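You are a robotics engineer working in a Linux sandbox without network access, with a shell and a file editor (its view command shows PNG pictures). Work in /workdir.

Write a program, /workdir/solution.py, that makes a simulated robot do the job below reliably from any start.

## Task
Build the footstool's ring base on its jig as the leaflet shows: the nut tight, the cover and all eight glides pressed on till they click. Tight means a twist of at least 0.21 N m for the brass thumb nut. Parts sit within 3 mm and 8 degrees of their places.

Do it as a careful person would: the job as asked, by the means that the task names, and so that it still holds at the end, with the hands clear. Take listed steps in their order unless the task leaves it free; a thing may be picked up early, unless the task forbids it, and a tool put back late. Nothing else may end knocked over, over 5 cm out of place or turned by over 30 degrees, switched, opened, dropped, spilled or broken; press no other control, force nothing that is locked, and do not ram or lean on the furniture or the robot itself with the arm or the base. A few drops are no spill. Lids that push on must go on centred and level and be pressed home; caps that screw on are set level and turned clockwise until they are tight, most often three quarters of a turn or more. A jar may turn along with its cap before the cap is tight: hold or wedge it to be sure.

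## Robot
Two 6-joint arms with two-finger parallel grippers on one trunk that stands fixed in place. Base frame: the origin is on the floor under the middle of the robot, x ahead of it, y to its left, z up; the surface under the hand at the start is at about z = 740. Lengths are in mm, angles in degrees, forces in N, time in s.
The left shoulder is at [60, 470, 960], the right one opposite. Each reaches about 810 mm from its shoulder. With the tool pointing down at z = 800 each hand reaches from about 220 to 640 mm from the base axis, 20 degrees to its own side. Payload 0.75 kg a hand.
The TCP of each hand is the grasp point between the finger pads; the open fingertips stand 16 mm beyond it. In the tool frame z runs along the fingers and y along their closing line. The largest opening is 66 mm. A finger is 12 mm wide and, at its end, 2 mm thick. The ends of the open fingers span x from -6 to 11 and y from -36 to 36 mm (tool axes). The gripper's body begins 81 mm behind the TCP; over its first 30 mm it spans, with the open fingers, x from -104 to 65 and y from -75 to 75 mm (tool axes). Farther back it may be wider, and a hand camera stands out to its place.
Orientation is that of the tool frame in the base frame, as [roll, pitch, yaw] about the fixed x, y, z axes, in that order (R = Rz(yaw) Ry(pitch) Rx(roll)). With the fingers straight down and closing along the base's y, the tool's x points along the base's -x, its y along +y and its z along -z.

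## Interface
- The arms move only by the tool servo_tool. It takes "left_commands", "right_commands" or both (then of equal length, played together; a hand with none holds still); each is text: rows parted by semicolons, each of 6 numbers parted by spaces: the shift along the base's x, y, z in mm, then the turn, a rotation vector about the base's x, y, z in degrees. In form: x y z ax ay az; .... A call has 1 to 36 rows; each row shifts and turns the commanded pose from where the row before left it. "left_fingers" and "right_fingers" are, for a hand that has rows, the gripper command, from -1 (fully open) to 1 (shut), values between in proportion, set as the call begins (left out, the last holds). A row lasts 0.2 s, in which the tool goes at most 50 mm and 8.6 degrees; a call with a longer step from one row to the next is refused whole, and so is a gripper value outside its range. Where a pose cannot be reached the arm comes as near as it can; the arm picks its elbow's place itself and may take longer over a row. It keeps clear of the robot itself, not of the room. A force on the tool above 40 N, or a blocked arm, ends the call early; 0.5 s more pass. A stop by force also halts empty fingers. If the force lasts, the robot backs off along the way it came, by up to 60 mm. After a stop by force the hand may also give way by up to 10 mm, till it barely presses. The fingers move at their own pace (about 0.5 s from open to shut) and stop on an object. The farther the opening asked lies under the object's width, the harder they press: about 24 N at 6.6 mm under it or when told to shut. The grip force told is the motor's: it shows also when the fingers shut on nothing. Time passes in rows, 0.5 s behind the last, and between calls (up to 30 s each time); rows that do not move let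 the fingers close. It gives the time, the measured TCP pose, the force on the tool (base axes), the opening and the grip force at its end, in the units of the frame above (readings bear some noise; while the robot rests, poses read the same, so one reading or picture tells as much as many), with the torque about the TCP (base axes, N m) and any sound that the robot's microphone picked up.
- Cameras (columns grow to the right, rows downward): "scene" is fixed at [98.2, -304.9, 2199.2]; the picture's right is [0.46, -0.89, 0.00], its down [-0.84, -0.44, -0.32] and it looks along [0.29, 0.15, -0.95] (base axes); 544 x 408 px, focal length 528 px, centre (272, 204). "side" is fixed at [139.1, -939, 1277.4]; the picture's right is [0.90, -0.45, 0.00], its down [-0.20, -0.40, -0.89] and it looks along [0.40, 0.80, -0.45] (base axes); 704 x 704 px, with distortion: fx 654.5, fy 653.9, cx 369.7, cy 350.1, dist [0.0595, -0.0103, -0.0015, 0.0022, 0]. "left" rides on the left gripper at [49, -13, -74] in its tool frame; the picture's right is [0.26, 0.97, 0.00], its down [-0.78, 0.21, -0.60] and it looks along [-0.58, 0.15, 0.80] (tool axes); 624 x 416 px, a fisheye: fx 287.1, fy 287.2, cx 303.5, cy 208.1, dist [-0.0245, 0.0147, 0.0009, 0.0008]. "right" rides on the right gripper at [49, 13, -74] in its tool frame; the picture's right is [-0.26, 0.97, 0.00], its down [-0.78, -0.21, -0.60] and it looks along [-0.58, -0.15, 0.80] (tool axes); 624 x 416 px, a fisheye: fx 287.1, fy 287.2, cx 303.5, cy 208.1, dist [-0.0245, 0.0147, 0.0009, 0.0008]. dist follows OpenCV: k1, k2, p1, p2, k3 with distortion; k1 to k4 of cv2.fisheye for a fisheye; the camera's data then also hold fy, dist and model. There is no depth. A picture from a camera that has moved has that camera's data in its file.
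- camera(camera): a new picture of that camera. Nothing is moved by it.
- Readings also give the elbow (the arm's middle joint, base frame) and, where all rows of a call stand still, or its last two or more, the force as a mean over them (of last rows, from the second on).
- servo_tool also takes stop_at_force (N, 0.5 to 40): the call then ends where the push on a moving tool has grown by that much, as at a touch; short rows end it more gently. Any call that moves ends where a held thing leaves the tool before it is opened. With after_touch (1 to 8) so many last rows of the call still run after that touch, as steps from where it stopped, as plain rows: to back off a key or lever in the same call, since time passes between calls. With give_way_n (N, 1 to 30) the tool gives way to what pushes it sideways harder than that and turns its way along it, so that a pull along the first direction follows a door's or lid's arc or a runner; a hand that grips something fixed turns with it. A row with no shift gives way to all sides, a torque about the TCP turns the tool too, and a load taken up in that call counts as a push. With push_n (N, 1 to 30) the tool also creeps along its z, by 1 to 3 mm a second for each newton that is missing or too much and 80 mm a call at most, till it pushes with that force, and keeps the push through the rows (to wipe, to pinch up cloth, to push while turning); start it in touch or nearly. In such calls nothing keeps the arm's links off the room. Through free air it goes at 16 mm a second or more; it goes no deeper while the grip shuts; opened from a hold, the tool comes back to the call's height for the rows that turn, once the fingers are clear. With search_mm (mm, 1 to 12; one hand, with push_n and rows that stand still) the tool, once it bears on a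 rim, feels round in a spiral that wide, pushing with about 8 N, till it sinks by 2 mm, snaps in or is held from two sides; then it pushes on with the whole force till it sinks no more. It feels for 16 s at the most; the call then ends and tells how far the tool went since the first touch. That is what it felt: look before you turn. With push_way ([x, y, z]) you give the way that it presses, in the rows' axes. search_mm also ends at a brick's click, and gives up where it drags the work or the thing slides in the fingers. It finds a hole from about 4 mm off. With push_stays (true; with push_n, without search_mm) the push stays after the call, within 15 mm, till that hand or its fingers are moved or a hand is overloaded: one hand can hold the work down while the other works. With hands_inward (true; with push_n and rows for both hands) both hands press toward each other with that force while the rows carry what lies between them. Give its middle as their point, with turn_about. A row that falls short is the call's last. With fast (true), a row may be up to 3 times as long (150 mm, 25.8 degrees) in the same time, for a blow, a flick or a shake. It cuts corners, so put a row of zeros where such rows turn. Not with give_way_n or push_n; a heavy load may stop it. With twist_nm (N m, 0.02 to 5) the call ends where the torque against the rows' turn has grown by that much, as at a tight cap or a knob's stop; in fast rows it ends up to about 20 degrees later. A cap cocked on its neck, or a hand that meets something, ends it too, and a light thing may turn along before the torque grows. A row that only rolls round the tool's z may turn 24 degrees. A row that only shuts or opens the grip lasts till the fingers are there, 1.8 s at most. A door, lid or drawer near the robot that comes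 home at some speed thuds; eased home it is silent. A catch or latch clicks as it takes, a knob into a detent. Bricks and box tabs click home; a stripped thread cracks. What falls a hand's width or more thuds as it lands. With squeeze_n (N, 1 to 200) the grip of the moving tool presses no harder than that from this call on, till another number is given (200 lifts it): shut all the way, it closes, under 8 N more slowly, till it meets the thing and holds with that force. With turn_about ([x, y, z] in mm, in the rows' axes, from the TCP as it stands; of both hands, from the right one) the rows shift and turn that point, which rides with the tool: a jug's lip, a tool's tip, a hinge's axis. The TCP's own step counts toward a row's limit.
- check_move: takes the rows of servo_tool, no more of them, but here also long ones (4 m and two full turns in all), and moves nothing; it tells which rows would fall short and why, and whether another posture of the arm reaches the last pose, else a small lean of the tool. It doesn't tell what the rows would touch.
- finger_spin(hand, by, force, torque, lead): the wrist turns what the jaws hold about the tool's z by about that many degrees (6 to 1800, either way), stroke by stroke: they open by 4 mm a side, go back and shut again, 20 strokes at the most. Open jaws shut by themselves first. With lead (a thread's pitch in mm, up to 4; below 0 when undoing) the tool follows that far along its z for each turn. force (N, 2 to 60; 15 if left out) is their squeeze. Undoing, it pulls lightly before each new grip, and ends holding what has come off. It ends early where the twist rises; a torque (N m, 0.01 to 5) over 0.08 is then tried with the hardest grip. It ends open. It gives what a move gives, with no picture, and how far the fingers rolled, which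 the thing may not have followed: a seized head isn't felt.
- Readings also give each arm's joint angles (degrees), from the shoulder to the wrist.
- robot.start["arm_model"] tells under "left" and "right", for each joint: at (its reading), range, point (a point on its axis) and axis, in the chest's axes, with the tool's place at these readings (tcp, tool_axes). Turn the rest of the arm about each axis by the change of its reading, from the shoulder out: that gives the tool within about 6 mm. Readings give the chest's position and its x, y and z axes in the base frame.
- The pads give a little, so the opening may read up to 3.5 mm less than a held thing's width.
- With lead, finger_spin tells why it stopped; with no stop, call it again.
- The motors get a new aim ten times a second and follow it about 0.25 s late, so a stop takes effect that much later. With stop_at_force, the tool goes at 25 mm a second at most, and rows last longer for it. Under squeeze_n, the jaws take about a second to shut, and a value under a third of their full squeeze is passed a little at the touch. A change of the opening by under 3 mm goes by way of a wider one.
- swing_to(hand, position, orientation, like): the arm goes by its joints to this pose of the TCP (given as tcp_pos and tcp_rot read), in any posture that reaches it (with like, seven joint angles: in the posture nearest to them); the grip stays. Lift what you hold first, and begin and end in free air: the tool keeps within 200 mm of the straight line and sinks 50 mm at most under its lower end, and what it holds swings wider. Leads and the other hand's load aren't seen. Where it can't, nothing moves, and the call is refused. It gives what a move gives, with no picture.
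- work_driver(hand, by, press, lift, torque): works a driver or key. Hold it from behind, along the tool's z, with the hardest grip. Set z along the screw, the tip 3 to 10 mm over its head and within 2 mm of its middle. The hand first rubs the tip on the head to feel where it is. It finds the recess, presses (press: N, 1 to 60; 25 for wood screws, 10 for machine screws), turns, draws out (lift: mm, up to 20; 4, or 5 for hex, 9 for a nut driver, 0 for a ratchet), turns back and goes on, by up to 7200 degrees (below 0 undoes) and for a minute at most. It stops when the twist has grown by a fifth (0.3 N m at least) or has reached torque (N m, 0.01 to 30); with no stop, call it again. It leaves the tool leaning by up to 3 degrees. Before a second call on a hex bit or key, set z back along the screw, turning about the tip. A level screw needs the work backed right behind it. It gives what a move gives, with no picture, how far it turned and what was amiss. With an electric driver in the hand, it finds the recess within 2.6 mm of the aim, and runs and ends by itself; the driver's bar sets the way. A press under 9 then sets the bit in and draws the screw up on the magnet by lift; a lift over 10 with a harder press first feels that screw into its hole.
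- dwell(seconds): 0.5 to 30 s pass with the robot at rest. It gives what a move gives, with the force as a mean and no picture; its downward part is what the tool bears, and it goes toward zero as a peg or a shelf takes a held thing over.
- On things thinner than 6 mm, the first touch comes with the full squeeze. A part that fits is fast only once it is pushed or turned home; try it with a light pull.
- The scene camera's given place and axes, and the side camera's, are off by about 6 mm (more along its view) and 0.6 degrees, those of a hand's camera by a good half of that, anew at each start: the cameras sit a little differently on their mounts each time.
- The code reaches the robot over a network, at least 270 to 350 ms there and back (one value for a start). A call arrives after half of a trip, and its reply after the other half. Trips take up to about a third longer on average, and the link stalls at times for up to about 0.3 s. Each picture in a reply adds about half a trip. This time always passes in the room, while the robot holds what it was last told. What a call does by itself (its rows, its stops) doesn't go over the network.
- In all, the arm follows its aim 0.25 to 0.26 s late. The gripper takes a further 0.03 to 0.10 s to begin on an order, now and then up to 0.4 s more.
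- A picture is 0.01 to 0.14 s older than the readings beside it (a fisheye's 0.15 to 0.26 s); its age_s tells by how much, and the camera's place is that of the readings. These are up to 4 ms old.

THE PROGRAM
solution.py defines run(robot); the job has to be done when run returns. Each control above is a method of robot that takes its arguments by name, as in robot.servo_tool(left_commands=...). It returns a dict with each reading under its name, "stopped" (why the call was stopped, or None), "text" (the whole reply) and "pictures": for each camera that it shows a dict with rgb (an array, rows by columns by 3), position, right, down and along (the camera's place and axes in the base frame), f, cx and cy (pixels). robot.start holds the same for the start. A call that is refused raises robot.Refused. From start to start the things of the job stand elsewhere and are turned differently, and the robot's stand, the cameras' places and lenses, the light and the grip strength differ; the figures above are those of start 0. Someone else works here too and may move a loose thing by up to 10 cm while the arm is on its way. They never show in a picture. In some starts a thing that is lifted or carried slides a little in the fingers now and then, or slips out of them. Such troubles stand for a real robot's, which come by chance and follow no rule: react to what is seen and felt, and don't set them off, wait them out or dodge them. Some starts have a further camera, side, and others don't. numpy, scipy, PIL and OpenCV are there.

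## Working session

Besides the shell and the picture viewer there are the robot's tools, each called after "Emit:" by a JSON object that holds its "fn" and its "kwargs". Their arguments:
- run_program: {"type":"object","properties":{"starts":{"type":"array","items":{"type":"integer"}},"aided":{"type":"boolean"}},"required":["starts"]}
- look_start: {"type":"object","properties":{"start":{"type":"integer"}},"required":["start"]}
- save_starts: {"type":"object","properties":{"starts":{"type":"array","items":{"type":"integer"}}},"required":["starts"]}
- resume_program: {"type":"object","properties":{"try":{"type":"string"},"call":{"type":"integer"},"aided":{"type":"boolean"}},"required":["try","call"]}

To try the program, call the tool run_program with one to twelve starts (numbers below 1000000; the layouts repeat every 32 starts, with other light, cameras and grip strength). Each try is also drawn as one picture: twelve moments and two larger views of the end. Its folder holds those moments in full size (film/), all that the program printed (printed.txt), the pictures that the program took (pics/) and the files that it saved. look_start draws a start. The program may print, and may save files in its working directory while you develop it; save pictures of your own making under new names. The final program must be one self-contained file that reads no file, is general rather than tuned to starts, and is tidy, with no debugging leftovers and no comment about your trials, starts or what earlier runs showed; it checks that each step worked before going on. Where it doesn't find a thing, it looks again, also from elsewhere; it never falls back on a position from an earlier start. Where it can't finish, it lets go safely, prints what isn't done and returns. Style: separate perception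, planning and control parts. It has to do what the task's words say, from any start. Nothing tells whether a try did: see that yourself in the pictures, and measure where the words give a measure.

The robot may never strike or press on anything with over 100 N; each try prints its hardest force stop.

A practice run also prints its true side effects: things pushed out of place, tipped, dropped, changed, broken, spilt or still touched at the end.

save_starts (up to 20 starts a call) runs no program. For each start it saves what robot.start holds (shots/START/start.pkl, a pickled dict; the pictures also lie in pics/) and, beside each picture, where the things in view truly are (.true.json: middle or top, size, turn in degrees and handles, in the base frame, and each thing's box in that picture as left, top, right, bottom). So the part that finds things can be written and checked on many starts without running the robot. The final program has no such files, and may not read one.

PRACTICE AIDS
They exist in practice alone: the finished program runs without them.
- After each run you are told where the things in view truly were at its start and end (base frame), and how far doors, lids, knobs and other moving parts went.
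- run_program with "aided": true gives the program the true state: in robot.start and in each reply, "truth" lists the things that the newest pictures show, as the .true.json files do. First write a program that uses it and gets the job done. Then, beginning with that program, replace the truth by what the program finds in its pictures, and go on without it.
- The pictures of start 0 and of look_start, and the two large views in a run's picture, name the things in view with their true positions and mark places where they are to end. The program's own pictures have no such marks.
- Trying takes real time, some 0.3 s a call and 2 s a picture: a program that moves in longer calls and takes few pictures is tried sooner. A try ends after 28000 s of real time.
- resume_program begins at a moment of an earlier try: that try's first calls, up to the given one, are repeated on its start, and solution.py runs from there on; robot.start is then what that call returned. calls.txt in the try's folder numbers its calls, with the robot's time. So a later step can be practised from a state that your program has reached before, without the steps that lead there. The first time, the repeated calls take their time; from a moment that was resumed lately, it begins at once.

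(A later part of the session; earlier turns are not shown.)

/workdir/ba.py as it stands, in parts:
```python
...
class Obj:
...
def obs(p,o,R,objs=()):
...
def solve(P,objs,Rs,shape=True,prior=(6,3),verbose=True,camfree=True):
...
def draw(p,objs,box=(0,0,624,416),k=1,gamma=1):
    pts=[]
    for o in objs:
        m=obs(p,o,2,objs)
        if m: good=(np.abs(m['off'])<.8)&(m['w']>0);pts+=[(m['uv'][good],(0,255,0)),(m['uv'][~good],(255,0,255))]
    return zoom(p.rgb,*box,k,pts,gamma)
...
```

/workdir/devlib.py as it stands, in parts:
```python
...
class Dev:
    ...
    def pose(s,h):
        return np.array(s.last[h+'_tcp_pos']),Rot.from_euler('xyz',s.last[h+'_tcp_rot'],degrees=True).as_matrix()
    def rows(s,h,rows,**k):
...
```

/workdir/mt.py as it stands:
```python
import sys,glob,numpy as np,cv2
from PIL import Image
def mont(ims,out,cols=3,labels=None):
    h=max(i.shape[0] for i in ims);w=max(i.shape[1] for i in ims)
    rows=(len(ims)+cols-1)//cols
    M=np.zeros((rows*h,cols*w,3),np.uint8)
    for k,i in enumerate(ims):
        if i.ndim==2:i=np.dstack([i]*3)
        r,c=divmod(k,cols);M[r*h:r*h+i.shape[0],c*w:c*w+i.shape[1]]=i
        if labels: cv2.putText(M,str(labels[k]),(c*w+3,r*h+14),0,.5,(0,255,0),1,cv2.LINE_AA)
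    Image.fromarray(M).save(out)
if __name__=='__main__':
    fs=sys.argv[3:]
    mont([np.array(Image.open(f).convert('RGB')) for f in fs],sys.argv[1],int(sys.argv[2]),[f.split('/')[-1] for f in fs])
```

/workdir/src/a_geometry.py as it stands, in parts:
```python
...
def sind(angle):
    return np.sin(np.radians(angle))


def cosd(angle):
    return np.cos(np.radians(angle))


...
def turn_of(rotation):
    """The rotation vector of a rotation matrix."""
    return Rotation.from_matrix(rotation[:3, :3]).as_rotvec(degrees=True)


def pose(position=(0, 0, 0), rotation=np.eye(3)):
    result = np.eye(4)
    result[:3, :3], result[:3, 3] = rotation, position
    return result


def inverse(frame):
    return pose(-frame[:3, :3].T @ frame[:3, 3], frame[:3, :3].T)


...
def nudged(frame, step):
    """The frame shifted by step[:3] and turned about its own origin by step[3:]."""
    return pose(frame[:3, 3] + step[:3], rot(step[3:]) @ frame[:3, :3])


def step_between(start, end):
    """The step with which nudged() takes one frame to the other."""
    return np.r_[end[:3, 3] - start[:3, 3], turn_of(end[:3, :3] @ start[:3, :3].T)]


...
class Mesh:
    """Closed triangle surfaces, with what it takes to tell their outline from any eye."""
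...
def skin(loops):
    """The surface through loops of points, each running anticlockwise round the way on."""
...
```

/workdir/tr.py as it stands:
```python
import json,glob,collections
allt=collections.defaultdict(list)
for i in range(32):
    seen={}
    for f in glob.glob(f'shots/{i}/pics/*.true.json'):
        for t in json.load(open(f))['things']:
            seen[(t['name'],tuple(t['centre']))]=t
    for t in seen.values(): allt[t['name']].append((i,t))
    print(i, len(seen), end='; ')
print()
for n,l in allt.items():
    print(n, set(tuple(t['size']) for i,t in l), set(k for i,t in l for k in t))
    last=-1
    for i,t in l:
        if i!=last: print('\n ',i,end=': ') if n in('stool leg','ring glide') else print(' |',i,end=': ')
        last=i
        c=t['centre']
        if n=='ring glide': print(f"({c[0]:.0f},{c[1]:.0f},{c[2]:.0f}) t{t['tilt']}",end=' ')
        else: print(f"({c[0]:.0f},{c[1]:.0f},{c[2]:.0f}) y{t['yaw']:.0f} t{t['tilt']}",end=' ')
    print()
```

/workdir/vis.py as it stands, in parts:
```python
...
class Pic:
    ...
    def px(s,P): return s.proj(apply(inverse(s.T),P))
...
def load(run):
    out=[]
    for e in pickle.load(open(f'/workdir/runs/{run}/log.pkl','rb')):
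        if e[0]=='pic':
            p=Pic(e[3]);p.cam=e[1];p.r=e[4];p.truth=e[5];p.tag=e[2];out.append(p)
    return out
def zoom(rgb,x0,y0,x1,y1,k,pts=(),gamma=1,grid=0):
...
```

View /workdir/start0/pics/000_side.png

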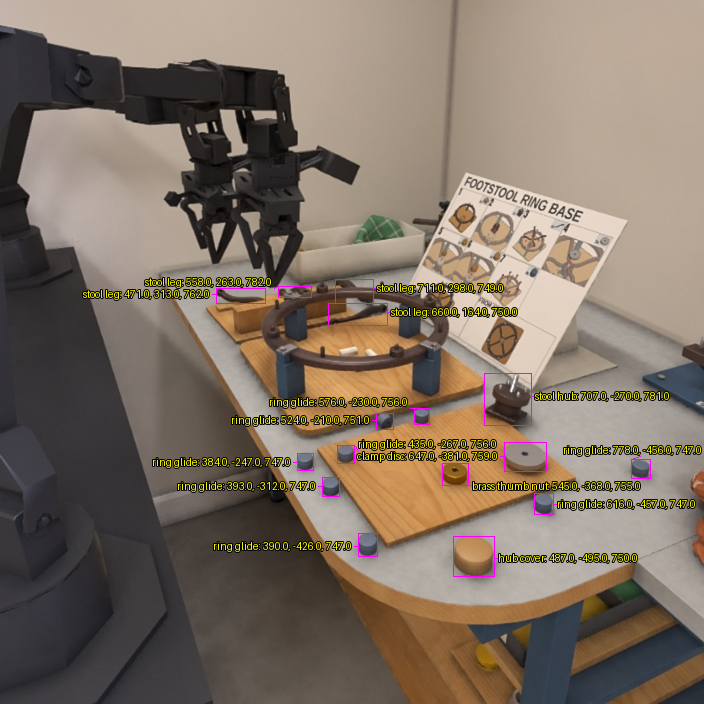

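```bash
cd /workdir; python3 mt.py v/a.png 2 start0/pics/000_scene.png start0/pics/000_left.png start0/pics/000_right.png; python3 tr.py | cut -c1-2400
```

```text
0 16; 1 16; 2 16; 3 16; 4 16; 5 16; 6 16; 7 16; 8 16; 9 16; 10 16; 11 16; 12 16; 13 16; 14 16; 15 16; 16 16; 17 16; 18 16; 19 16; 20 16; 21 16; 22 16; 23 16; 24 16; 25 16; 26 16; 27 16; 28 16; 29 16; 30 16; 31 16; 
stool leg {(144.0, 22.0, 50.0)} {'size', 'yaw', 'name', 'tilt', 'box', 'foot_top_z', 'centre'}

  0: (711,298,749) y95 t19 (471,313,762) y-55 t23 (558,263,782) y-87 t0 (660,164,750) y178 t90 
  1: (401,366,753) y45 t15 (512,400,782) y-117 t0 (697,393,749) y-65 t19 (620,380,782) y-90 t0 
  2: (601,407,752) y133 t14 (299,388,752) y-26 t14 (465,471,753) y-96 t14 
  3: (342,377,782) y-91 t0 (547,406,764) y-86 t23 (462,375,782) y-91 t0 (553,269,749) y-180 t19 
  4: (336,283,749) y-97 t19 (658,345,754) y-5 t23 (513,324,782) y-91 t0 (607,236,755) y-140 t12 
  5: (623,345,750) y-49 t22 (357,451,756) y-105 t16 (469,373,782) y-90 t0 (358,252,752) y-179 t159 
  6: (412,421,761) y-90 t21 (476,433,759) y97 t27 (586,420,757) y72 t22 (703,379,749) y136 t19 
  7: (349,367,754) y-51 t89 (457,331,782) y-93 t0 (517,328,782) y-93 t0 (656,375,755) y23 t24 
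  8: (262,473,752) y-90 t159 (387,504,753) y-64 t17 (469,436,782) y-83 t0 (572,442,755) y-21 t24 
  9: (460,397,782) y-97 t0 (335,388,755) y166 t24 (613,377,752) y-153 t14 (524,376,782) y-88 t0 
  10: (293,368,752) y-98 t159 (409,323,782) y-90 t0 (580,283,755) y-28 t24 (598,388,755) y31 t24 
  11: (445,417,760) y82 t28 (509,323,782) y-90 t0 (555,377,758) y94 t26 (677,347,752) y-124 t14 
  12: (359,442,752) y-43 t14 (459,423,782) y-90 t0 (519,423,782) y-90 t0 (683,398,751) y19 t21 
  13: (364,503,753) y-35 t16 (459,473,782) y-90 t0 (544,515,763) y-72 t23 (639,438,749) y-87 t19 
  14: (339,324,752) y-90 t159 (459,273,782) y-90 t0 (519,273,782) y-90 t0 (579,273,782) y-90 t0 
  15: (413,354,782) y-74 t4 (636,353,749) y-90 t19 (525,325,782) y-91 t0 (585,325,782) y-91 t0 
  16: (288,441,749) y70 t19 (382,463,753) y-97 t14 (611,336,749) y-80 t19 (529,373,782) y-90 t0 
  17: (335,379,755) y-154 t24 (596,357,749) y92 t19 (464,365,782) y-93 t0 (524,361,782) y-93 t0 
  18: (307,461,755) y109 t24 (409,423,782) y-90 t0 (466,482,759) y97 t27 (591,421,749) y-79 t19 
  19: (331,260,750) y161 t90 (402,431,759) y88 t26 (490,469,753) y-88 t14 (602,396,752) y97 t159 
  20: (410,326,756) y79 t29 (502,272,782) y-89 t0 (562,273,782) y-89 t0 (622,273,782) y-89 t0 
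  21: (352,400,782) y-95 t1 (287,366,749) y-97 t19 (474,495,750) y-174 t90 (602,405,749) y-94 t19 
  22: (324,337,749) y-89 t19 (405,440,782) y-79 t0 (515,429,782) y-91 t0 (601,448,782) y-88 t0 
  23: (448,307,784) y-86 t2 (511,413,758) y-175 t19 (380,295,749) y-91 t19 (697,344,752) y-136 t14 
  24: (349,373,782) y-90 t0 (409,373,782) y-90 t0 (474,465,753) y-99 t14 (307,418,755) y93 t24 
  25: (274,343,749) y93 t19 (409,373,782) y-90 t0 (619,388,750) y-84 t90 (488,393,782) y-66 t0 
  26: (428,333,782) y-108 t0 (623,401,757) y-52 t95 (519,323,782) y-90 t0 (672,310,752) y159 t14 
  27: (298,435,750) y69 t23 (403,381,782) y-90 t0 (469,472,760) y78 t28 (604,382,749) y94 t19 
  28: (347,480,782) y-92 t0 (407,478,782) y-92 t0 (470,563,754) y-101 t14 (601,467,755) y-43 t25 
  29: (399,404,760) y96 t28 (459,323,782) y-90 t0 (556,352,781) y-99 t2 (655,358,749) y-90 t19 
  30: (349,373,782) y-90 t0 (409,373,782) y-90 t0 (469,373,782) y-90 t0 (572,394,755) y24 t24 
  31: (467,324,782) y-81 t0 (667,348,751) y62 t30 (524,313,782) y-90 t0 (583,349,763) y-92 t23 
stool hub {(56.0, 56.0, 69.0)} {'size', 'yaw', 'name', 'tilt', 'box', 'foot_top_z', 'centre'}
 | 0: (707,-270,781) y-152 t11  | 1: (449,-404,774) y10 t0  | 2: (476,-185,783) y-115 t0  | 3: (476,-299,783) y-96 t0  | 4: (631,-193,783) y123 t0  | 5: (577,-197,783) y-172 t0  | 6: (657,-176,781) y-43 t11  | 7: (791,-322,774) y164 t0  | 8: (547,-131,783) y-90 t0  | 9: (484,-174,783) y-100 t0  | 10: (377,-374,783) y71 t0  | 11: (754,-281,774) y-69 t0  | 12: (668,-144,779) y-43 t9  | 13: (636,-43,783) y-27 t0  | 14: (750,-308,774) y20 t0  | 15: (770,-298,774) y107 t0  | 16: (547,-181,783) y-90 t0  | 17: (491,-404,774) y30 t0  | 18: (538,-103,783) y-171 t0  | 19: (462,-182,783) y-3 t0  | 20: (665,-259,783) y83 t0  | 21: (674,-244,774)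 y-153 t0  | 22: (672,-153,779) y75 t11  | 23: (607,-412,780) y116 t10  | 24: (693,-188,774) y101 t0  | 25: (455,-280,783) y-179 t0  | 26: (657,-242,780) y61 t11  | 27: (547,-181,783) y-90 t0  | 28: (323,-276,774) y117 t0  | 29: (744,-319,774) y20 t0  | 30: (555,-134,783) y179 t0  | 31: (454,-442,774) y-11 t0 
clamp disc {(54.0, 54.0, 8.0)} {'size', 'yaw', 'name', 'tilt', 'box', 'foot_top_z', 'centre'}
 | 0: (647,-381,759) y-90 t0  | 1: (647,-281,759) y-90 t0  | 2: (547,-281,759) y-90 t0  | 3: (547,-281,759) y-90 t0  | 4: (597,-331,759) y-90 t0  | 5: (547,-281,759) y-90 t0  | 6: (597,-281,759) y-90 t0  | 7: (597,-331,759) y-90 t0  | 8: (547,-231,759) y-90 t0  | 9: (547,-281,759) y-90 t0  | 10: (547,-331,759) y-90 t0  | 11: (647,-331,759) y-90 t0  | 12: (597,-231,759) y-90 t0  | 13: (597,-181,759) y-90 t0  | 14: (597,-381,759) y-90 t0  | 15: (597,-331,759) y-90 t0  | 16: (547,-281,759) y-90 t0  | 17: (547,-281,759) y-90 t0  | 18: (547,-231,759) y-90 t0  | 19: (547,-281,759) y-90 t0  | 20: (647,-381,759) y-90 t0  | 21: (547,-281,759) y-90 t0  | 22: (597,-231,759) y-90 t0  | 23: (597,-331,759) y-90 t0  | 24: (547,-281,759) y-90 t0  | 25: (547,-281,759) y-90 t0  | 26: (597,-331,759) y-90 t0  | 27: (547,-281,759) y-90 t0  | 28: (547,-181,759) y-90 t0  | 29: (597,-331,759) y-90 t0  | 30: (547,-281,759) y-90 t0  | 31: (597,-331,759) y-90 t0 
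brass thumb nut {(32.0, 32.0, 12.0)} {'size', 'yaw', 'name', 'tilt', 'box', 'foot_top_z', 'centre'}
 | 0: (545,-368,755) y25 t0  | 1: (606,-123,754) y-147 t35  | 2: (280,-267,746) y-81 t0  | 3: (407,-200,755) y162 t0  | 4: (542,-258,755) y-136 t0  | 5: (660,-288,746) y-166 t0  | 6: (502,-395,746) y-136 t0  | 7: (433,-344,755) y74 t0  | 8: (302,-78,752) y86 t25  | 9: (449,-370,746) y-132 t0  | 10: (696,-343,746) y163 t0  | 11: (504,-458,746) y-119 t0  | 12: (595,-295,752) y-107 t23  | 13: (687,-189,746) y176 t0  | 14: (333,-280,746) y88 t0  | 15: (475,-456,746) y104 t0  | 16: (272,-295,746) y134 t0  | 17: (618,-212,746) y12 t0  | 18: (484,-178,755) y-145 t0  | 19: (689,-262,746) y-111 t0  | 20: (368,-234,746) y0 t0  | 21: (542,-384,746) y-102 t0  | 22: (563,-134,755) y-128 t0  | 23: (320,-249,746) y28 t0  | 24: (475,-429,746) y25 t0  | 25: (282,-276,746) y74 t0  | 26: (461,-285,755) y-34 t0  | 27: (483,-262,755) y56 t0  | 28: (560,-306,746) y32 t0  | 29: (480,-196,755) y-176 t0  | 30: (407,-386,746) y77 t0  | 31: (319,-262,746) y-157 t0 
hub cover {(43.0, 43.0, 21.0)} {'size', 'yaw', 'name', 'tilt', 'box', 'foot_top_z', 'centre'}
 | 0: (487,-495,750) y-126 t0  | 1: (738,-222,750) y-97 t0  | 2: (452,-261,759) y-15 t0  | 3: (279,-147,750) y157 t0  | 4: (750,-240,750) y11 t0  | 5: (324,-367,750) y-177 t0  | 6: (331,-208,750) y55 t0  | 7: (655,-424,750) y100 t0  | 8: (378,-80,759) y166 t0  | 9: (303,-332,756) y-131 t16  | 10: (437,-460,750) y108 t0  | 11: (367,-345,750) y61 t0  | 12: (518,-355,750) y-178 t0  | 13: (548,-302,750) y-162 t0  | 14: (427,-492,750) y-38 t0  | 15: (563,-404,755) y25 t14  | 16: (463,-315,759) y-94 t0  | 17: (548,-204,759) y-64 t0  | 18: (318,-79,757) y-69 t20  | 19: (489,-406,750) y-111 t0  | 20: (508,-397,759) y-121 t0  | 21: (281,-144,750) y-61 t0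  | 22: (458,-325,750) y-54 t0  | 23: (632,-208,759) y-85 t0  | 24: (377,-372,750) y-73 t0  | 25: (434,-397,750) y-125 t0  | 26: (362,-246,759) y-164 t0  | 27: (313,-190,759) y-1 t0  | 28: (434,-288,750) y-135 t0  | 29: (321,-200,750) y0 t0  | 30: (510,-409,750) y89 t0  | 31: (559,-191,759) y104 t0 
ring glide {(22.0, 22.0, 14.0)} {'size', 'yaw', 'name', 'tilt', 'box', 'foot_top_z', 'centre'}

  0: (384,-247,747) t0 (435,-267,756) t0 (778,-456,747) t0 (524,-210,751) t85 (393,-312,747) t0 (616,-457,747) t0 (390,-426,747) t0 (576,-230,756) t0 
  1: (667,-367,747) t0 (384,-135,747) t0 (384,-260,747) t0 (451,-273,756) t0 (362,115,747) t0 (366,-220,747) t0 (577,-420,747) t0 (472,-209,756) t0 
  2: (269,75,747) t0 (298,-358,747) t0 (484,-366,747) t180 (650,-162,747) t0 (470,-428,747) t0 (288,-127,747) t0 (381,-375,747) t0 (400,-191,756) t0 
  3: (673,-335,747) t0 (442,-131,756) t0 (279,-269,747) t0 (706,-200,747) t0 (410,-313,756) t0 (473,-210,756) t0 (630,-143,747) t0 (418,-399,747) t0 
  4: (400,-326,756) t0 (742,-366,747) t0 (383,-255,756) t0 (556,-153,752) t138 (525,-448,747) t0 (473,-438,747) t0 (396,-434,747) t0 (338,-240,747) t0 
  5: (359,-262,756) t0 (519,-400,747) t0 (470,-335,756) t0 (378,-407,747) t0 (390,-117,751) t85 (311,-287,756) t0 (272,-193,747) t0 (484,-201,756) t0 
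  6: (367,-362,747) t0 (528,-273,756) t0 (499,-193,756) t0 (557,-118,752) t34 (553,-225,756) t0 (650,-363,747) t180 (316,-84,747) t0 (460,-289,756) t0 
  7: (608,-161,751) t87 (515,-218,756) t0 (317,-264,747) t0 (300,-62,747) t0 (530,-453,747) t0 (327,-373,747) t0 (386,-433,747) t0 (711,-290,747) t0 
  8: (371,-351,747) t0 (276,-144,747) t0 (274,-251,747) t0 (369,-276,756) t0 (563,-342,747) t0 (375,-204,756) t0 (631,-71,747) t0 (619,-152,747) t0 
  9: (330,-131,756) t0 (618,-175,747) t0 (410,-136,756) t0 (395,-423,747) t0 (443,-257,756) t0 (632,-265,747) t0 (337,-203,756) t0 (271,-173,747) t0 
  10: (363,-308,756) t0 (267,-77,747) t0 (513,-222,756) t0 (280,-265,747) t0 (637,-314,747) t0 (450,-363,756) t0 (276,-340,747) t0 (497,-473,747) t0 
  11: (558,-330,756) t0 (661,-418,747) t0 (568,-290,756) t0 (490,-286,756) t0 (361,76,747) t0 (372,-242,747) t0 (425,-441,747) t0 (564,-189,756) t0 
  12: (587,-139,756) t0 (392,-278,756) t0 (334,-129,747) t0 (486,-92,756) t0 (409,-131,756) t0 (534,-200,756) t0 (453,-333,747) t0 (314,-17,747) t0 
  13: (728,-262,747) t0 (409,-271,747) t0 (442,-318,747) t0 (333,-127,747) t180 (300,15,747) t0 (451,-220,756) t0 (375,-194,756) t0 (364,-263,747) t0 
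  14: (678,-334,747) t0 (378,-259,756) t0 (608,-254,756) t0 (444,-371,756) t0 (316,-105,747) t0 (697,-404,747) t0 (369,-420,756) t0 (611,-463,747) t0 
  15: (479,-225,756) t0 (317,-360,747) t0 (606,-179,756) t0 (453,-328,756) t0 (404,-412,747) t0 (317,-144,747) t0 (499,-402,747) t0 (557,-250,756) t0 
  16: (472,-170,756) t0 (275,-169,747) t0 (450,-422,747) t0 (626,-369,747) t0 (299,-125,752) t32 (365,-289,756) t0 (418,-136,756) t0 (685,-227,747) t0 
  17: (359,-382,747) t0 (684,-292,747) t0 (338,-305,756) t0 (412,-408,747) t0 (296,-162,747) t0 (265,2,747) t0 (473,-228,756) t0 (270,-106,747) t0 
  18: (439,-371,747) t0 (544,-169,756) t0 (268,14,747) t0 (266,-61,747) t0 (292,-232,747) t0 (301,-157,752) t35 (310,-319,747) t0 (425,-249,756) t0 
  19: (266,-110,747) t0 (280,-161,747) t0 (626,-175,747) t0 (653,-318,747) t0 (629,-246,747) t0 (325,-248,756) t0 (562,-179,756) t0 (359,-115,747) t0 
  20: (443,-338,756) t0 (387,-342,747) t0 (423,-493,747) t0 (629,-435,756) t0 (587,-358,756) t0 (651,-490,747) t0 (599,-229,756) t0 (534,-461,747) t0 
  21: (367,-169,756) t0 (377,-313,756) t0 (492,-244,756) t0 (481,-400,747) t0 (500,-180,756) t0 (425,-404,747) t0 (376,-370,747) t0 (446,-130,756) t0 
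  22: (375,-223,756) t0 (550,-321,747) t0 (345,-316,747) t0 (486,-238,756) t0 (465,-152,756) t0 (428,-219,756) t0 (329,-129,747) t0 (398,-334,747) t0 
  23: (427,-285,756) t0 (318,56,747) t0 (366,-420,747) t0 (519,-183,756) t0 (315,-170,747) t0 (473,-474,747) t0 (425,-462,747) t0 (518,-428,747) t0 
  24: (266,80,747) t0 (481,-369,747) t0 (288,-234,747) t0 (717,-260,747) t0 (572,-174,756) t0 (311,-376,747) t0 (365,-244,756) t0 (429,-245,756) t0 
  25: (546,-179,756) t0 (543,-387,747) t0 (294,-229,747) t0 (351,-227,756) t0 (270,-126,747) t0 (281,-176,747) t0 (475,-210,756) t0 (330,-164,756) t0 
  26: (592,-467,747) t0 (442,-217,756) t0 (335,-380,747) t0 (437,-409,747) t0 (673,-336,747) t0 (532,-380,756) t0 (384,-414,747) t180 (657,-412,747) t0 
  27: (417,-326,756) t0 (503,-379,747) t0 (264,-95,747) t0 (369,-392,747) t0 (483,-127,756) t0 (276,-250,747) t0 (655,-276,747) t0 (642,-188,747) t0 
  28: (294,-129,747) t0 (579,-112,756) t0 (266,-8,747) t0 (624,-240,747) t0 (288,-51,747) t0 (463,-29,756) t0 (337,-28,756) t0 (359,-111,756) t0 
  29: (482,-422,747) t0 (371,-414,747) t0 (505,-480,747) t0 (421,-454,747) t0 (575,-252,756) t0 (431,-178,756) t0 (324,-286,747) t180 (430,-250,756) t0 
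  30: (310,-385,747) t0 (326,-200,756) t0 (274,-297,747) t0 (484,-273,756) t0 (714,-222,747) t0 (355,-331,756) t0 (681,-324,747) t0 (281,-137,747) t0 
  31: (563,-458,747) t0 (698,-327,747) t0 (542,-269,756) t0 (380,-361,756) t0 (617,-227,756) t0 (387,-467,747) t0 (318,-339,747) t0 (374,-420,747) t0 
ring jig {(330.0, 330.0, 113.0)} {'size', 'yaw', 'name', 'tilt', 'box', 'foot_top_z', 'centre'}
 | 2: (464,74,796) y-90 t0 
```

View /workdir/v/a.png

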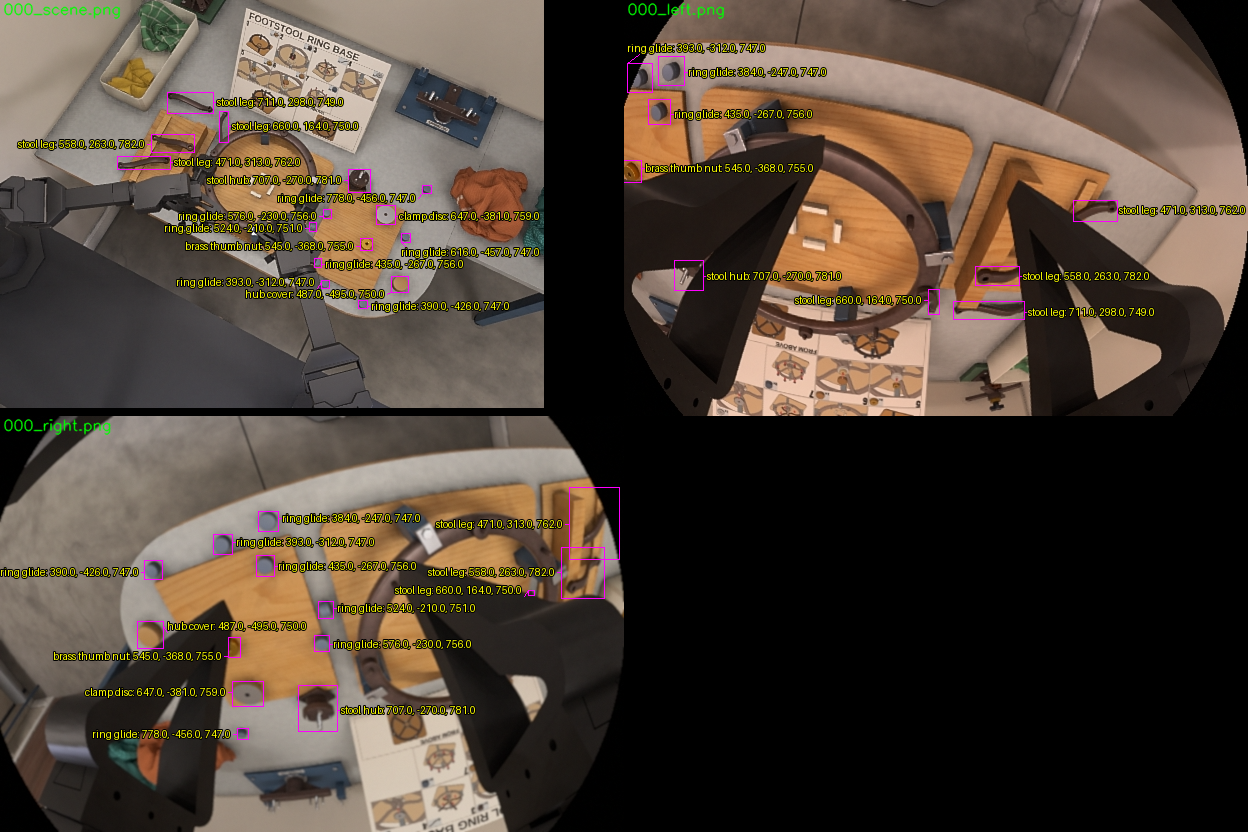

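```bash
cd /workdir; cat > t.py <<'E'
from ba import *
P=load('007_start5')
F=[p for p in P if p.tag=='fing']
print([(p.cam,p.r[p.cam+'_width']) for p in F])
mont([zoom(p.rgb,0,0,624,416,1,gamma=.55) for p in [F[i] for i in (0,7,2,9,3,10,5,12)]],'v/a.png',2)
E
python3 t.py
```

```text
[('left', 65.7), ('left', 49.8), ('left', 33.0), ('left', 20.1), ('left', 8.0), ('left', 0.1), ('left', 65.4), ('right', 65.9), ('right', 50.1), ('right', 33.1), ('right', 20.1), ('right', 7.9), ('right', 0.1), ('right', 65.4)]
```

View /workdir/v/a.png

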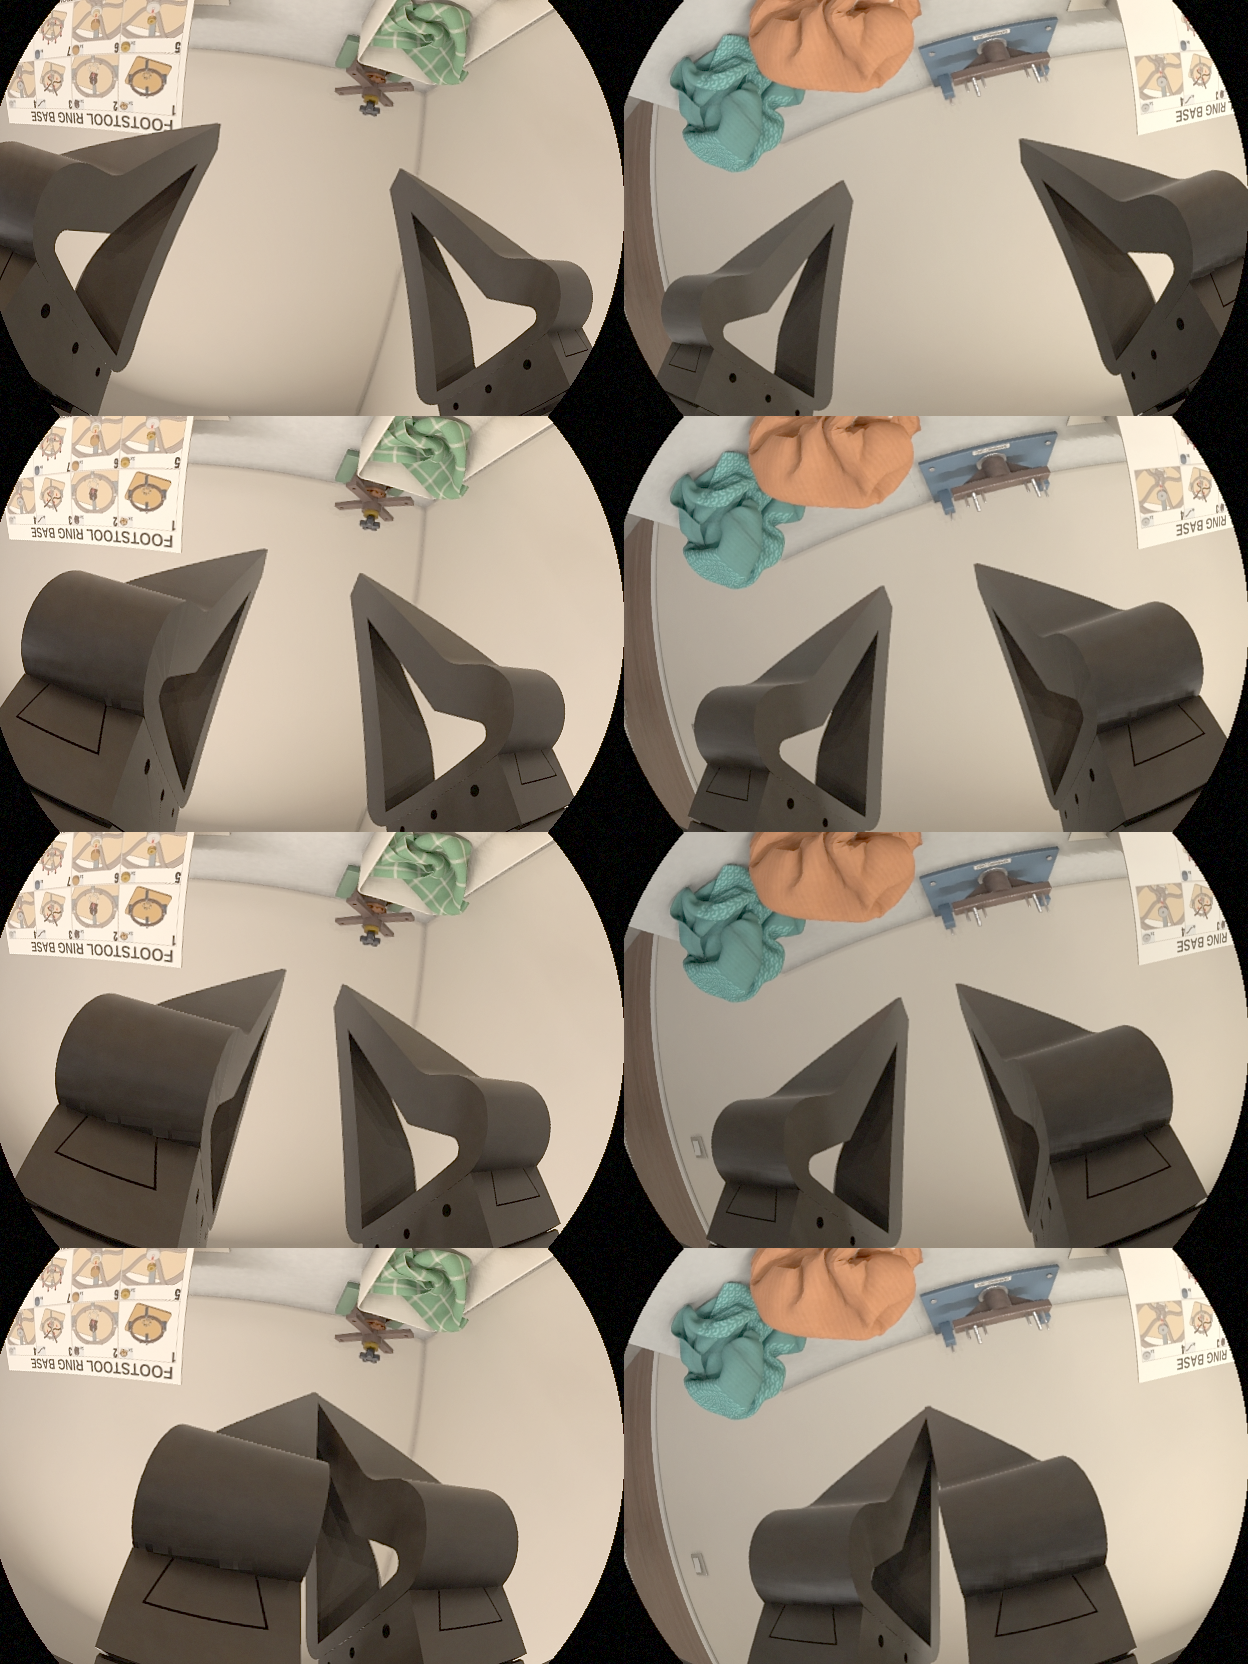

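```bash
cd /workdir; cat > t.py <<'E'
from ba import *
P=load('007_start5')
F=[p for p in P if p.tag=='fing']
def toolT(p): return pose(p.r[p.cam+'_tcp_pos'],Rotation.from_euler('xyz',p.r[p.cam+'_tcp_rot'],degrees=True).as_matrix())
ims=[]
for i,s in((0,1),(0,-1),(2,1),(7,-1),(7,1),(9,-1)):
    p=F[i];p.T=inverse(toolT(p))@p.read;w=p.r[p.cam+'_width'];k=5
    X,Z=np.meshgrid(np.arange(-45,45,1/k),np.arange(25,-85,-1/k))
    Y=s*(w/2+.0*(16-Z))
    uv=p.px(np.c_[X.ravel(),Y.ravel(),Z.ravel()]).astype(np.float32).reshape(*X.shape,2)
    im=cv2.remap(p.rgb,uv[...,0],uv[...,1],cv2.INTER_CUBIC);im=(255*(im/255.)**.5).astype(np.uint8)
    for x in range(-40,41,10):
        cv2.putText(im,str(x),((x+45)*k-8,10),0,.35,(0,0,255),1)
        for z in range(-80,21,10):
            cv2.drawMarker(im,((x+45)*k,(25-z)*k),(0,255,255),0,5)
            if x==-40:cv2.putText(im,str(z),(0,(25-z)*k+3),0,.35,(0,0,255),1)
    ims.append(im)
mont(ims,'v/a.png',3)
E
python3 t.py
```

```text
(no output)
```

View /workdir/v/a.png

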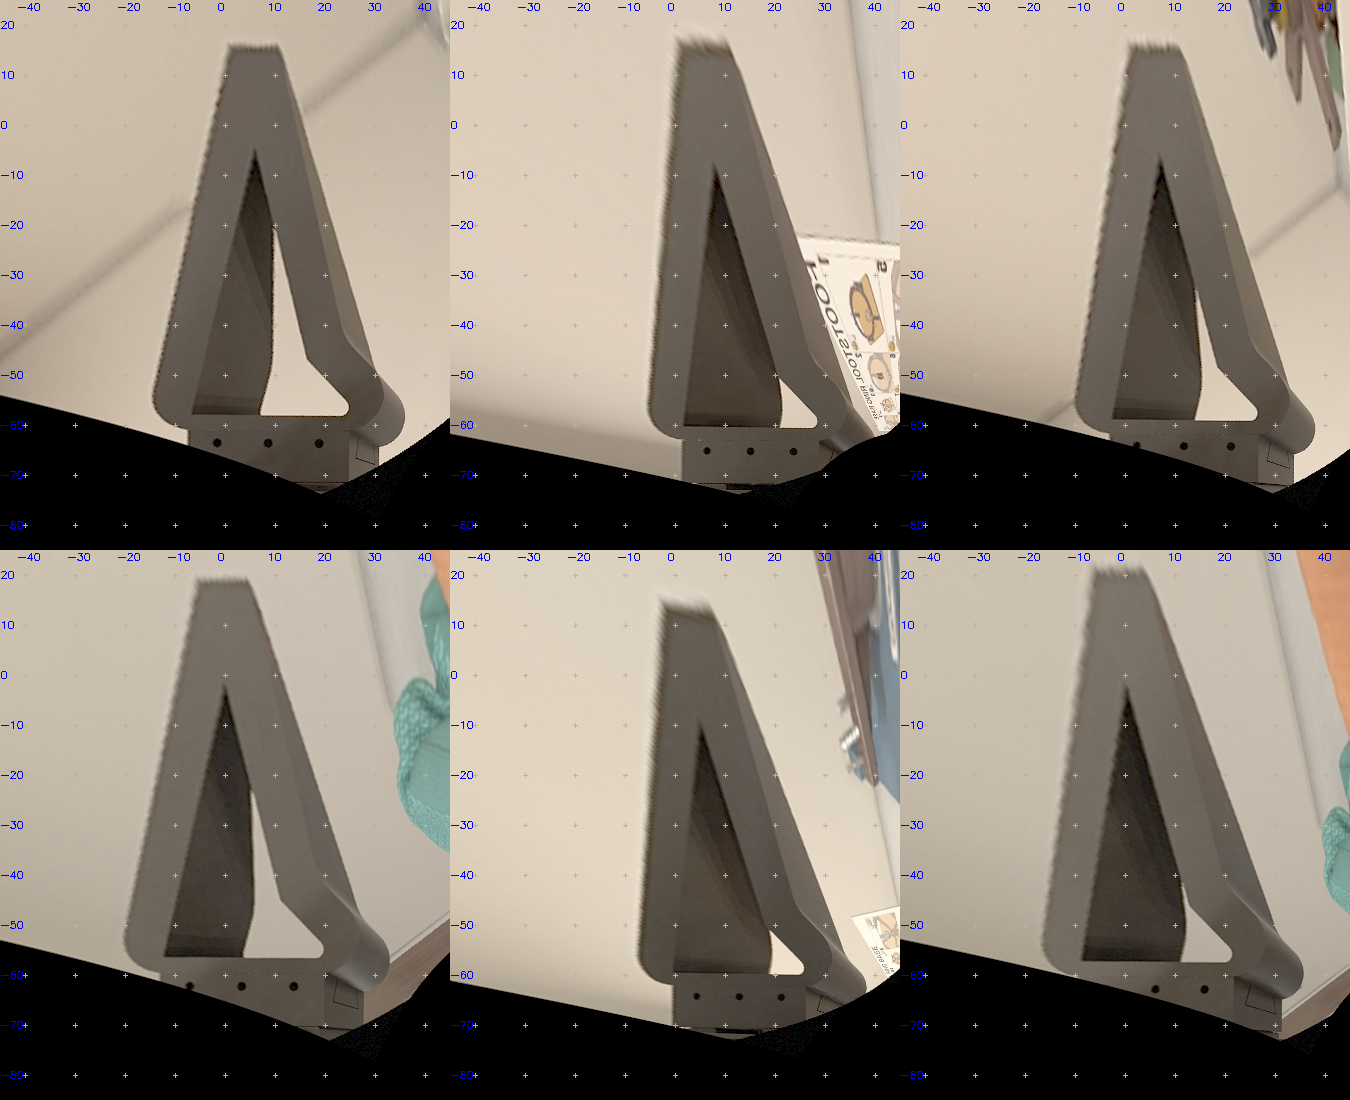

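```bash
cd /workdir; cat > fing.py <<'E'
from ba import *
def toolT(r,h): return pose(r[h+'_tcp_pos'],Rotation.from_euler('xyz',r[h+'_tcp_rot'],degrees=True).as_matrix())
par0=dict(xb=-6,sb=.2,xf=6,sf=.25,y0=0,si=.07,yo=2.5,so=.4,so2=0,xc=19,zc=-54,rc=7,yb=27,z1=-42,a1=50,zt=16,ym=27,xm=18,xn=-14)
def finger(w,xb,sb,xf,sf,y0,si,yo,so,so2,xc,zc,rc,yb,z1,a1,zt,ym,xm,xn):
    st=[(z,xf+sf*(16-z),yo+so*(16-z)-so2*((16-z)/50)**2) for z in np.linspace(zt,z1,5)]
    st+=[(zc+rc*sind(a),xc+rc*cosd(a),yb) for a in np.linspace(a1,-70,8)]
    L=[]
    for z,f,o in st[::-1]:
        b=xb-sb*(16-z);i=y0+si*(16-z)
        L.append([(b,i,z),(f,i,z),(f,o,z),(b,o,z)])
    L=np.array(L);L=np.r_[[np.tile(L[0].mean(0),(4,1))],L,[np.tile(L[-1].mean(0),(4,1))]]+EY*w/2
    return Mesh(skin(L),skin(L[:,::-1]*(1,-1,1)))
if __name__=='__main__':
    P=[p for p in load('007_start5') if p.tag=='fing' and p.r[p.cam+'_width']>1]
    for p in P:p.g=(5,p.cam)
    for s in range(32):
        r=pickle.load(open(f'shots/{s}/start.pkl','rb'))
        for h in('left','right'):
            if s!=5:p=Pic(r['pictures'][h]);p.r=r;p.cam=h;p.g=(s,h);P.append(p)
    G={}
    for i,p in enumerate(P):
        p.i=i;p.nom=inverse(toolT(p.r,p.cam))@p.read;G[p.g]=p.nom.copy();p.w=p.r[p.cam+'_width']
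        v,u=np.mgrid[:416,:624];p.free=((np.hypot(u-312,v-208)<300)).astype(np.uint8)
    for h in('left','right'):
        A=np.array([np.r_[p.nom[:3,3],turn_of(p.nom),p.f,p.c] for p in P if p.cam==h and p.g[0]!=5]);print(h,A.mean(0).round(2),A.std(0).round(2))
    nom={g:T.copy() for g,T in G.items()};gi={g:k for k,g in enumerate(G)}
    par=dict(par0);names=[k for k in par if k not in('ym','xm','xn','a1')];ns=len(names)
    for it,R in enumerate([25,25,20,20,15,15,10,10,6,6,4,4,3,2,2]+[20,15,10,6,4,3,2,2,2,2]):
        N=ns+6*len(G);H=np.zeros((N,N));g=np.zeros(N)
        H[range(ns),range(ns)]=[300 if k[0]=='s' and k!='so2' else .3 for k in names]
        for k,j in gi.items():
            ci=np.arange(6)+ns+6*j;W=1/np.repeat([2,.3],3)**2;H[ci,ci]+=W;g[ci]+=W*step_between(G[k],nom[k])
        res=[]
        for p in P:
            if it<15 and p.g[0]!=5:continue
            p.T=G[p.g];o=Obj('f',finger,dict(par,w=p.w),np.eye(4),'dark');r=R if it<15 or p.g[0]!=5 else 2
            m=obs(p,o,r);m['w']*=m['rim']*(m['W'][:,2]>np.where(m['W'][:,0]<0,-50,-57));Gd=m['G'];cols=[]
            for f in names:
                d=(finger(**{**o.par,f:par[f]+1e-3}).points-o.mesh.points)/1e-3
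                a,b=d[o.mesh.edges[m['e']].T];cols.append(((a+(b-a)*m['sh'][:,None])*Gd).sum(1))
            J=np.c_[np.array(cols).T,-Gd,-np.radians(np.cross(m['W']-p.T[:3,3],Gd))];ix=np.r_[np.arange(ns),np.arange(6)+ns+6*gi[p.g]]
            s=max(r/5,.4);w=m['w']/(1+(m['off']/s)**2)/s**2*.3
            H[np.ix_(ix,ix)]+=J.T@(J*w[:,None]);g[ix]+=J.T@(w*m['off']);res.append(np.median(np.abs(m['off'][m['w']>.5])))
        x=np.linalg.solve(H,g)
        for k,f in enumerate(names):par[f]+=x[k]
        for k,j in gi.items():G[k]=nudged(G[k],x[ns+6*j:ns+6*j+6])
        if it in(14,24):print({k:round(float(v),3) for k,v in par.items()},np.round(res,2))
    E=np.array([step_between(nom[k],G[k]) for k in G]);print(E[:2].round(2),E.mean(0).round(2),E.std(0).round(2),np.abs(E).max(0).round(2))
    ims=[]
    for i in(0,8,4,14):
        p=P[i];p.T=G[p.g];ims.append(draw(p,[Obj('f',finger,dict(par,w=p.w),np.eye(4),'dark')],gamma=.6))
    mont(ims,'v/a.png',2);pickle.dump((par,G),open('v/fing.pkl','wb'))
E
time python3 fing.py
```

```text
left [ 48.5  -12.92 -74.33 -31.15 -23.98  72.44 287.1  287.2  303.5  208.1 ] [0.78 0.6  0.16 0.06 0.05 0.07 0.   0.   0.   0.  ]
right [ 48.51  12.92 -73.04 -25.68 -33.37 100.79 287.1  287.2  303.5  208.1 ] [0.39 0.5  0.25 0.06 0.06 0.07 0.   0.   0.   0.  ]
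{'xb': -2.051, 'sb': 0.38, 'xf': 8.447, 'sf': 0.186, 'y0': -0.024, 'si': 0.105, 'yo': 2.102, 'so': 0.458, 'so2': 0.715, 'xc': 18.405, 'zc': -48.229, 'rc': 8.119, 'yb': 26.16, 'z1': -35.114, 'a1': 50.0, 'zt': 17.071, 'ym': 27.0, 'xm': 18.0, 'xn': -14.0} [0.23 0.23 0.23 0.28 0.23 0.25 0.17 0.21 0.23 0.26 0.28 0.19]
{'xb': -1.841, 'sb': 0.362, 'xf': 8.486, 'sf': 0.2, 'y0': 0.042, 'si': 0.101, 'yo': 2.099, 'so': 0.446, 'so2': 0.677, 'xc': 18.864, 'zc': -48.925, 'rc': 8.626, 'yb': 25.897, 'z1': -38.835, 'a1': 50.0, 'zt': 16.819, 'ym': 27.0, 'xm': 18.0, 'xn': -14.0} [0.25 0.22 0.23 0.31 0.27 0.23 0.24 0.16 0.18 0.23 0.26 0.26 0.2  0.35
 0.16 0.14 0.19 0.16 0.2  0.16 0.17 0.2  0.17 0.2  0.14 0.14 0.15 0.16
 0.14 0.19 0.11 0.13 0.13 0.12 0.34 0.12 0.15 0.34 0.17 0.12 0.15 0.2
 0.15 0.18 0.16 0.11 0.18 0.46 0.18 0.83 0.14 0.15 0.13 0.19 0.21 0.29
 0.13 0.14 0.15 0.32 0.14 0.12 0.13 0.2  0.12 0.12 0.12 0.14 0.13 0.11
 0.14 0.14 0.15 0.13]
[[-1.77  0.14  0.17  0.16 -0.24  0.09]
 [ 3.55 -2.01 -1.12 -0.3  -0.17 -0.25]] [ 0.    0.48  0.   -0.1   0.01 -0.02] [2.34 1.69 2.71 0.25 0.24 0.31] [4.89 4.17 6.13 0.66 0.78 1.02]
real	0m12.397s
user	0m11.667s
sys	0m0.537s
```

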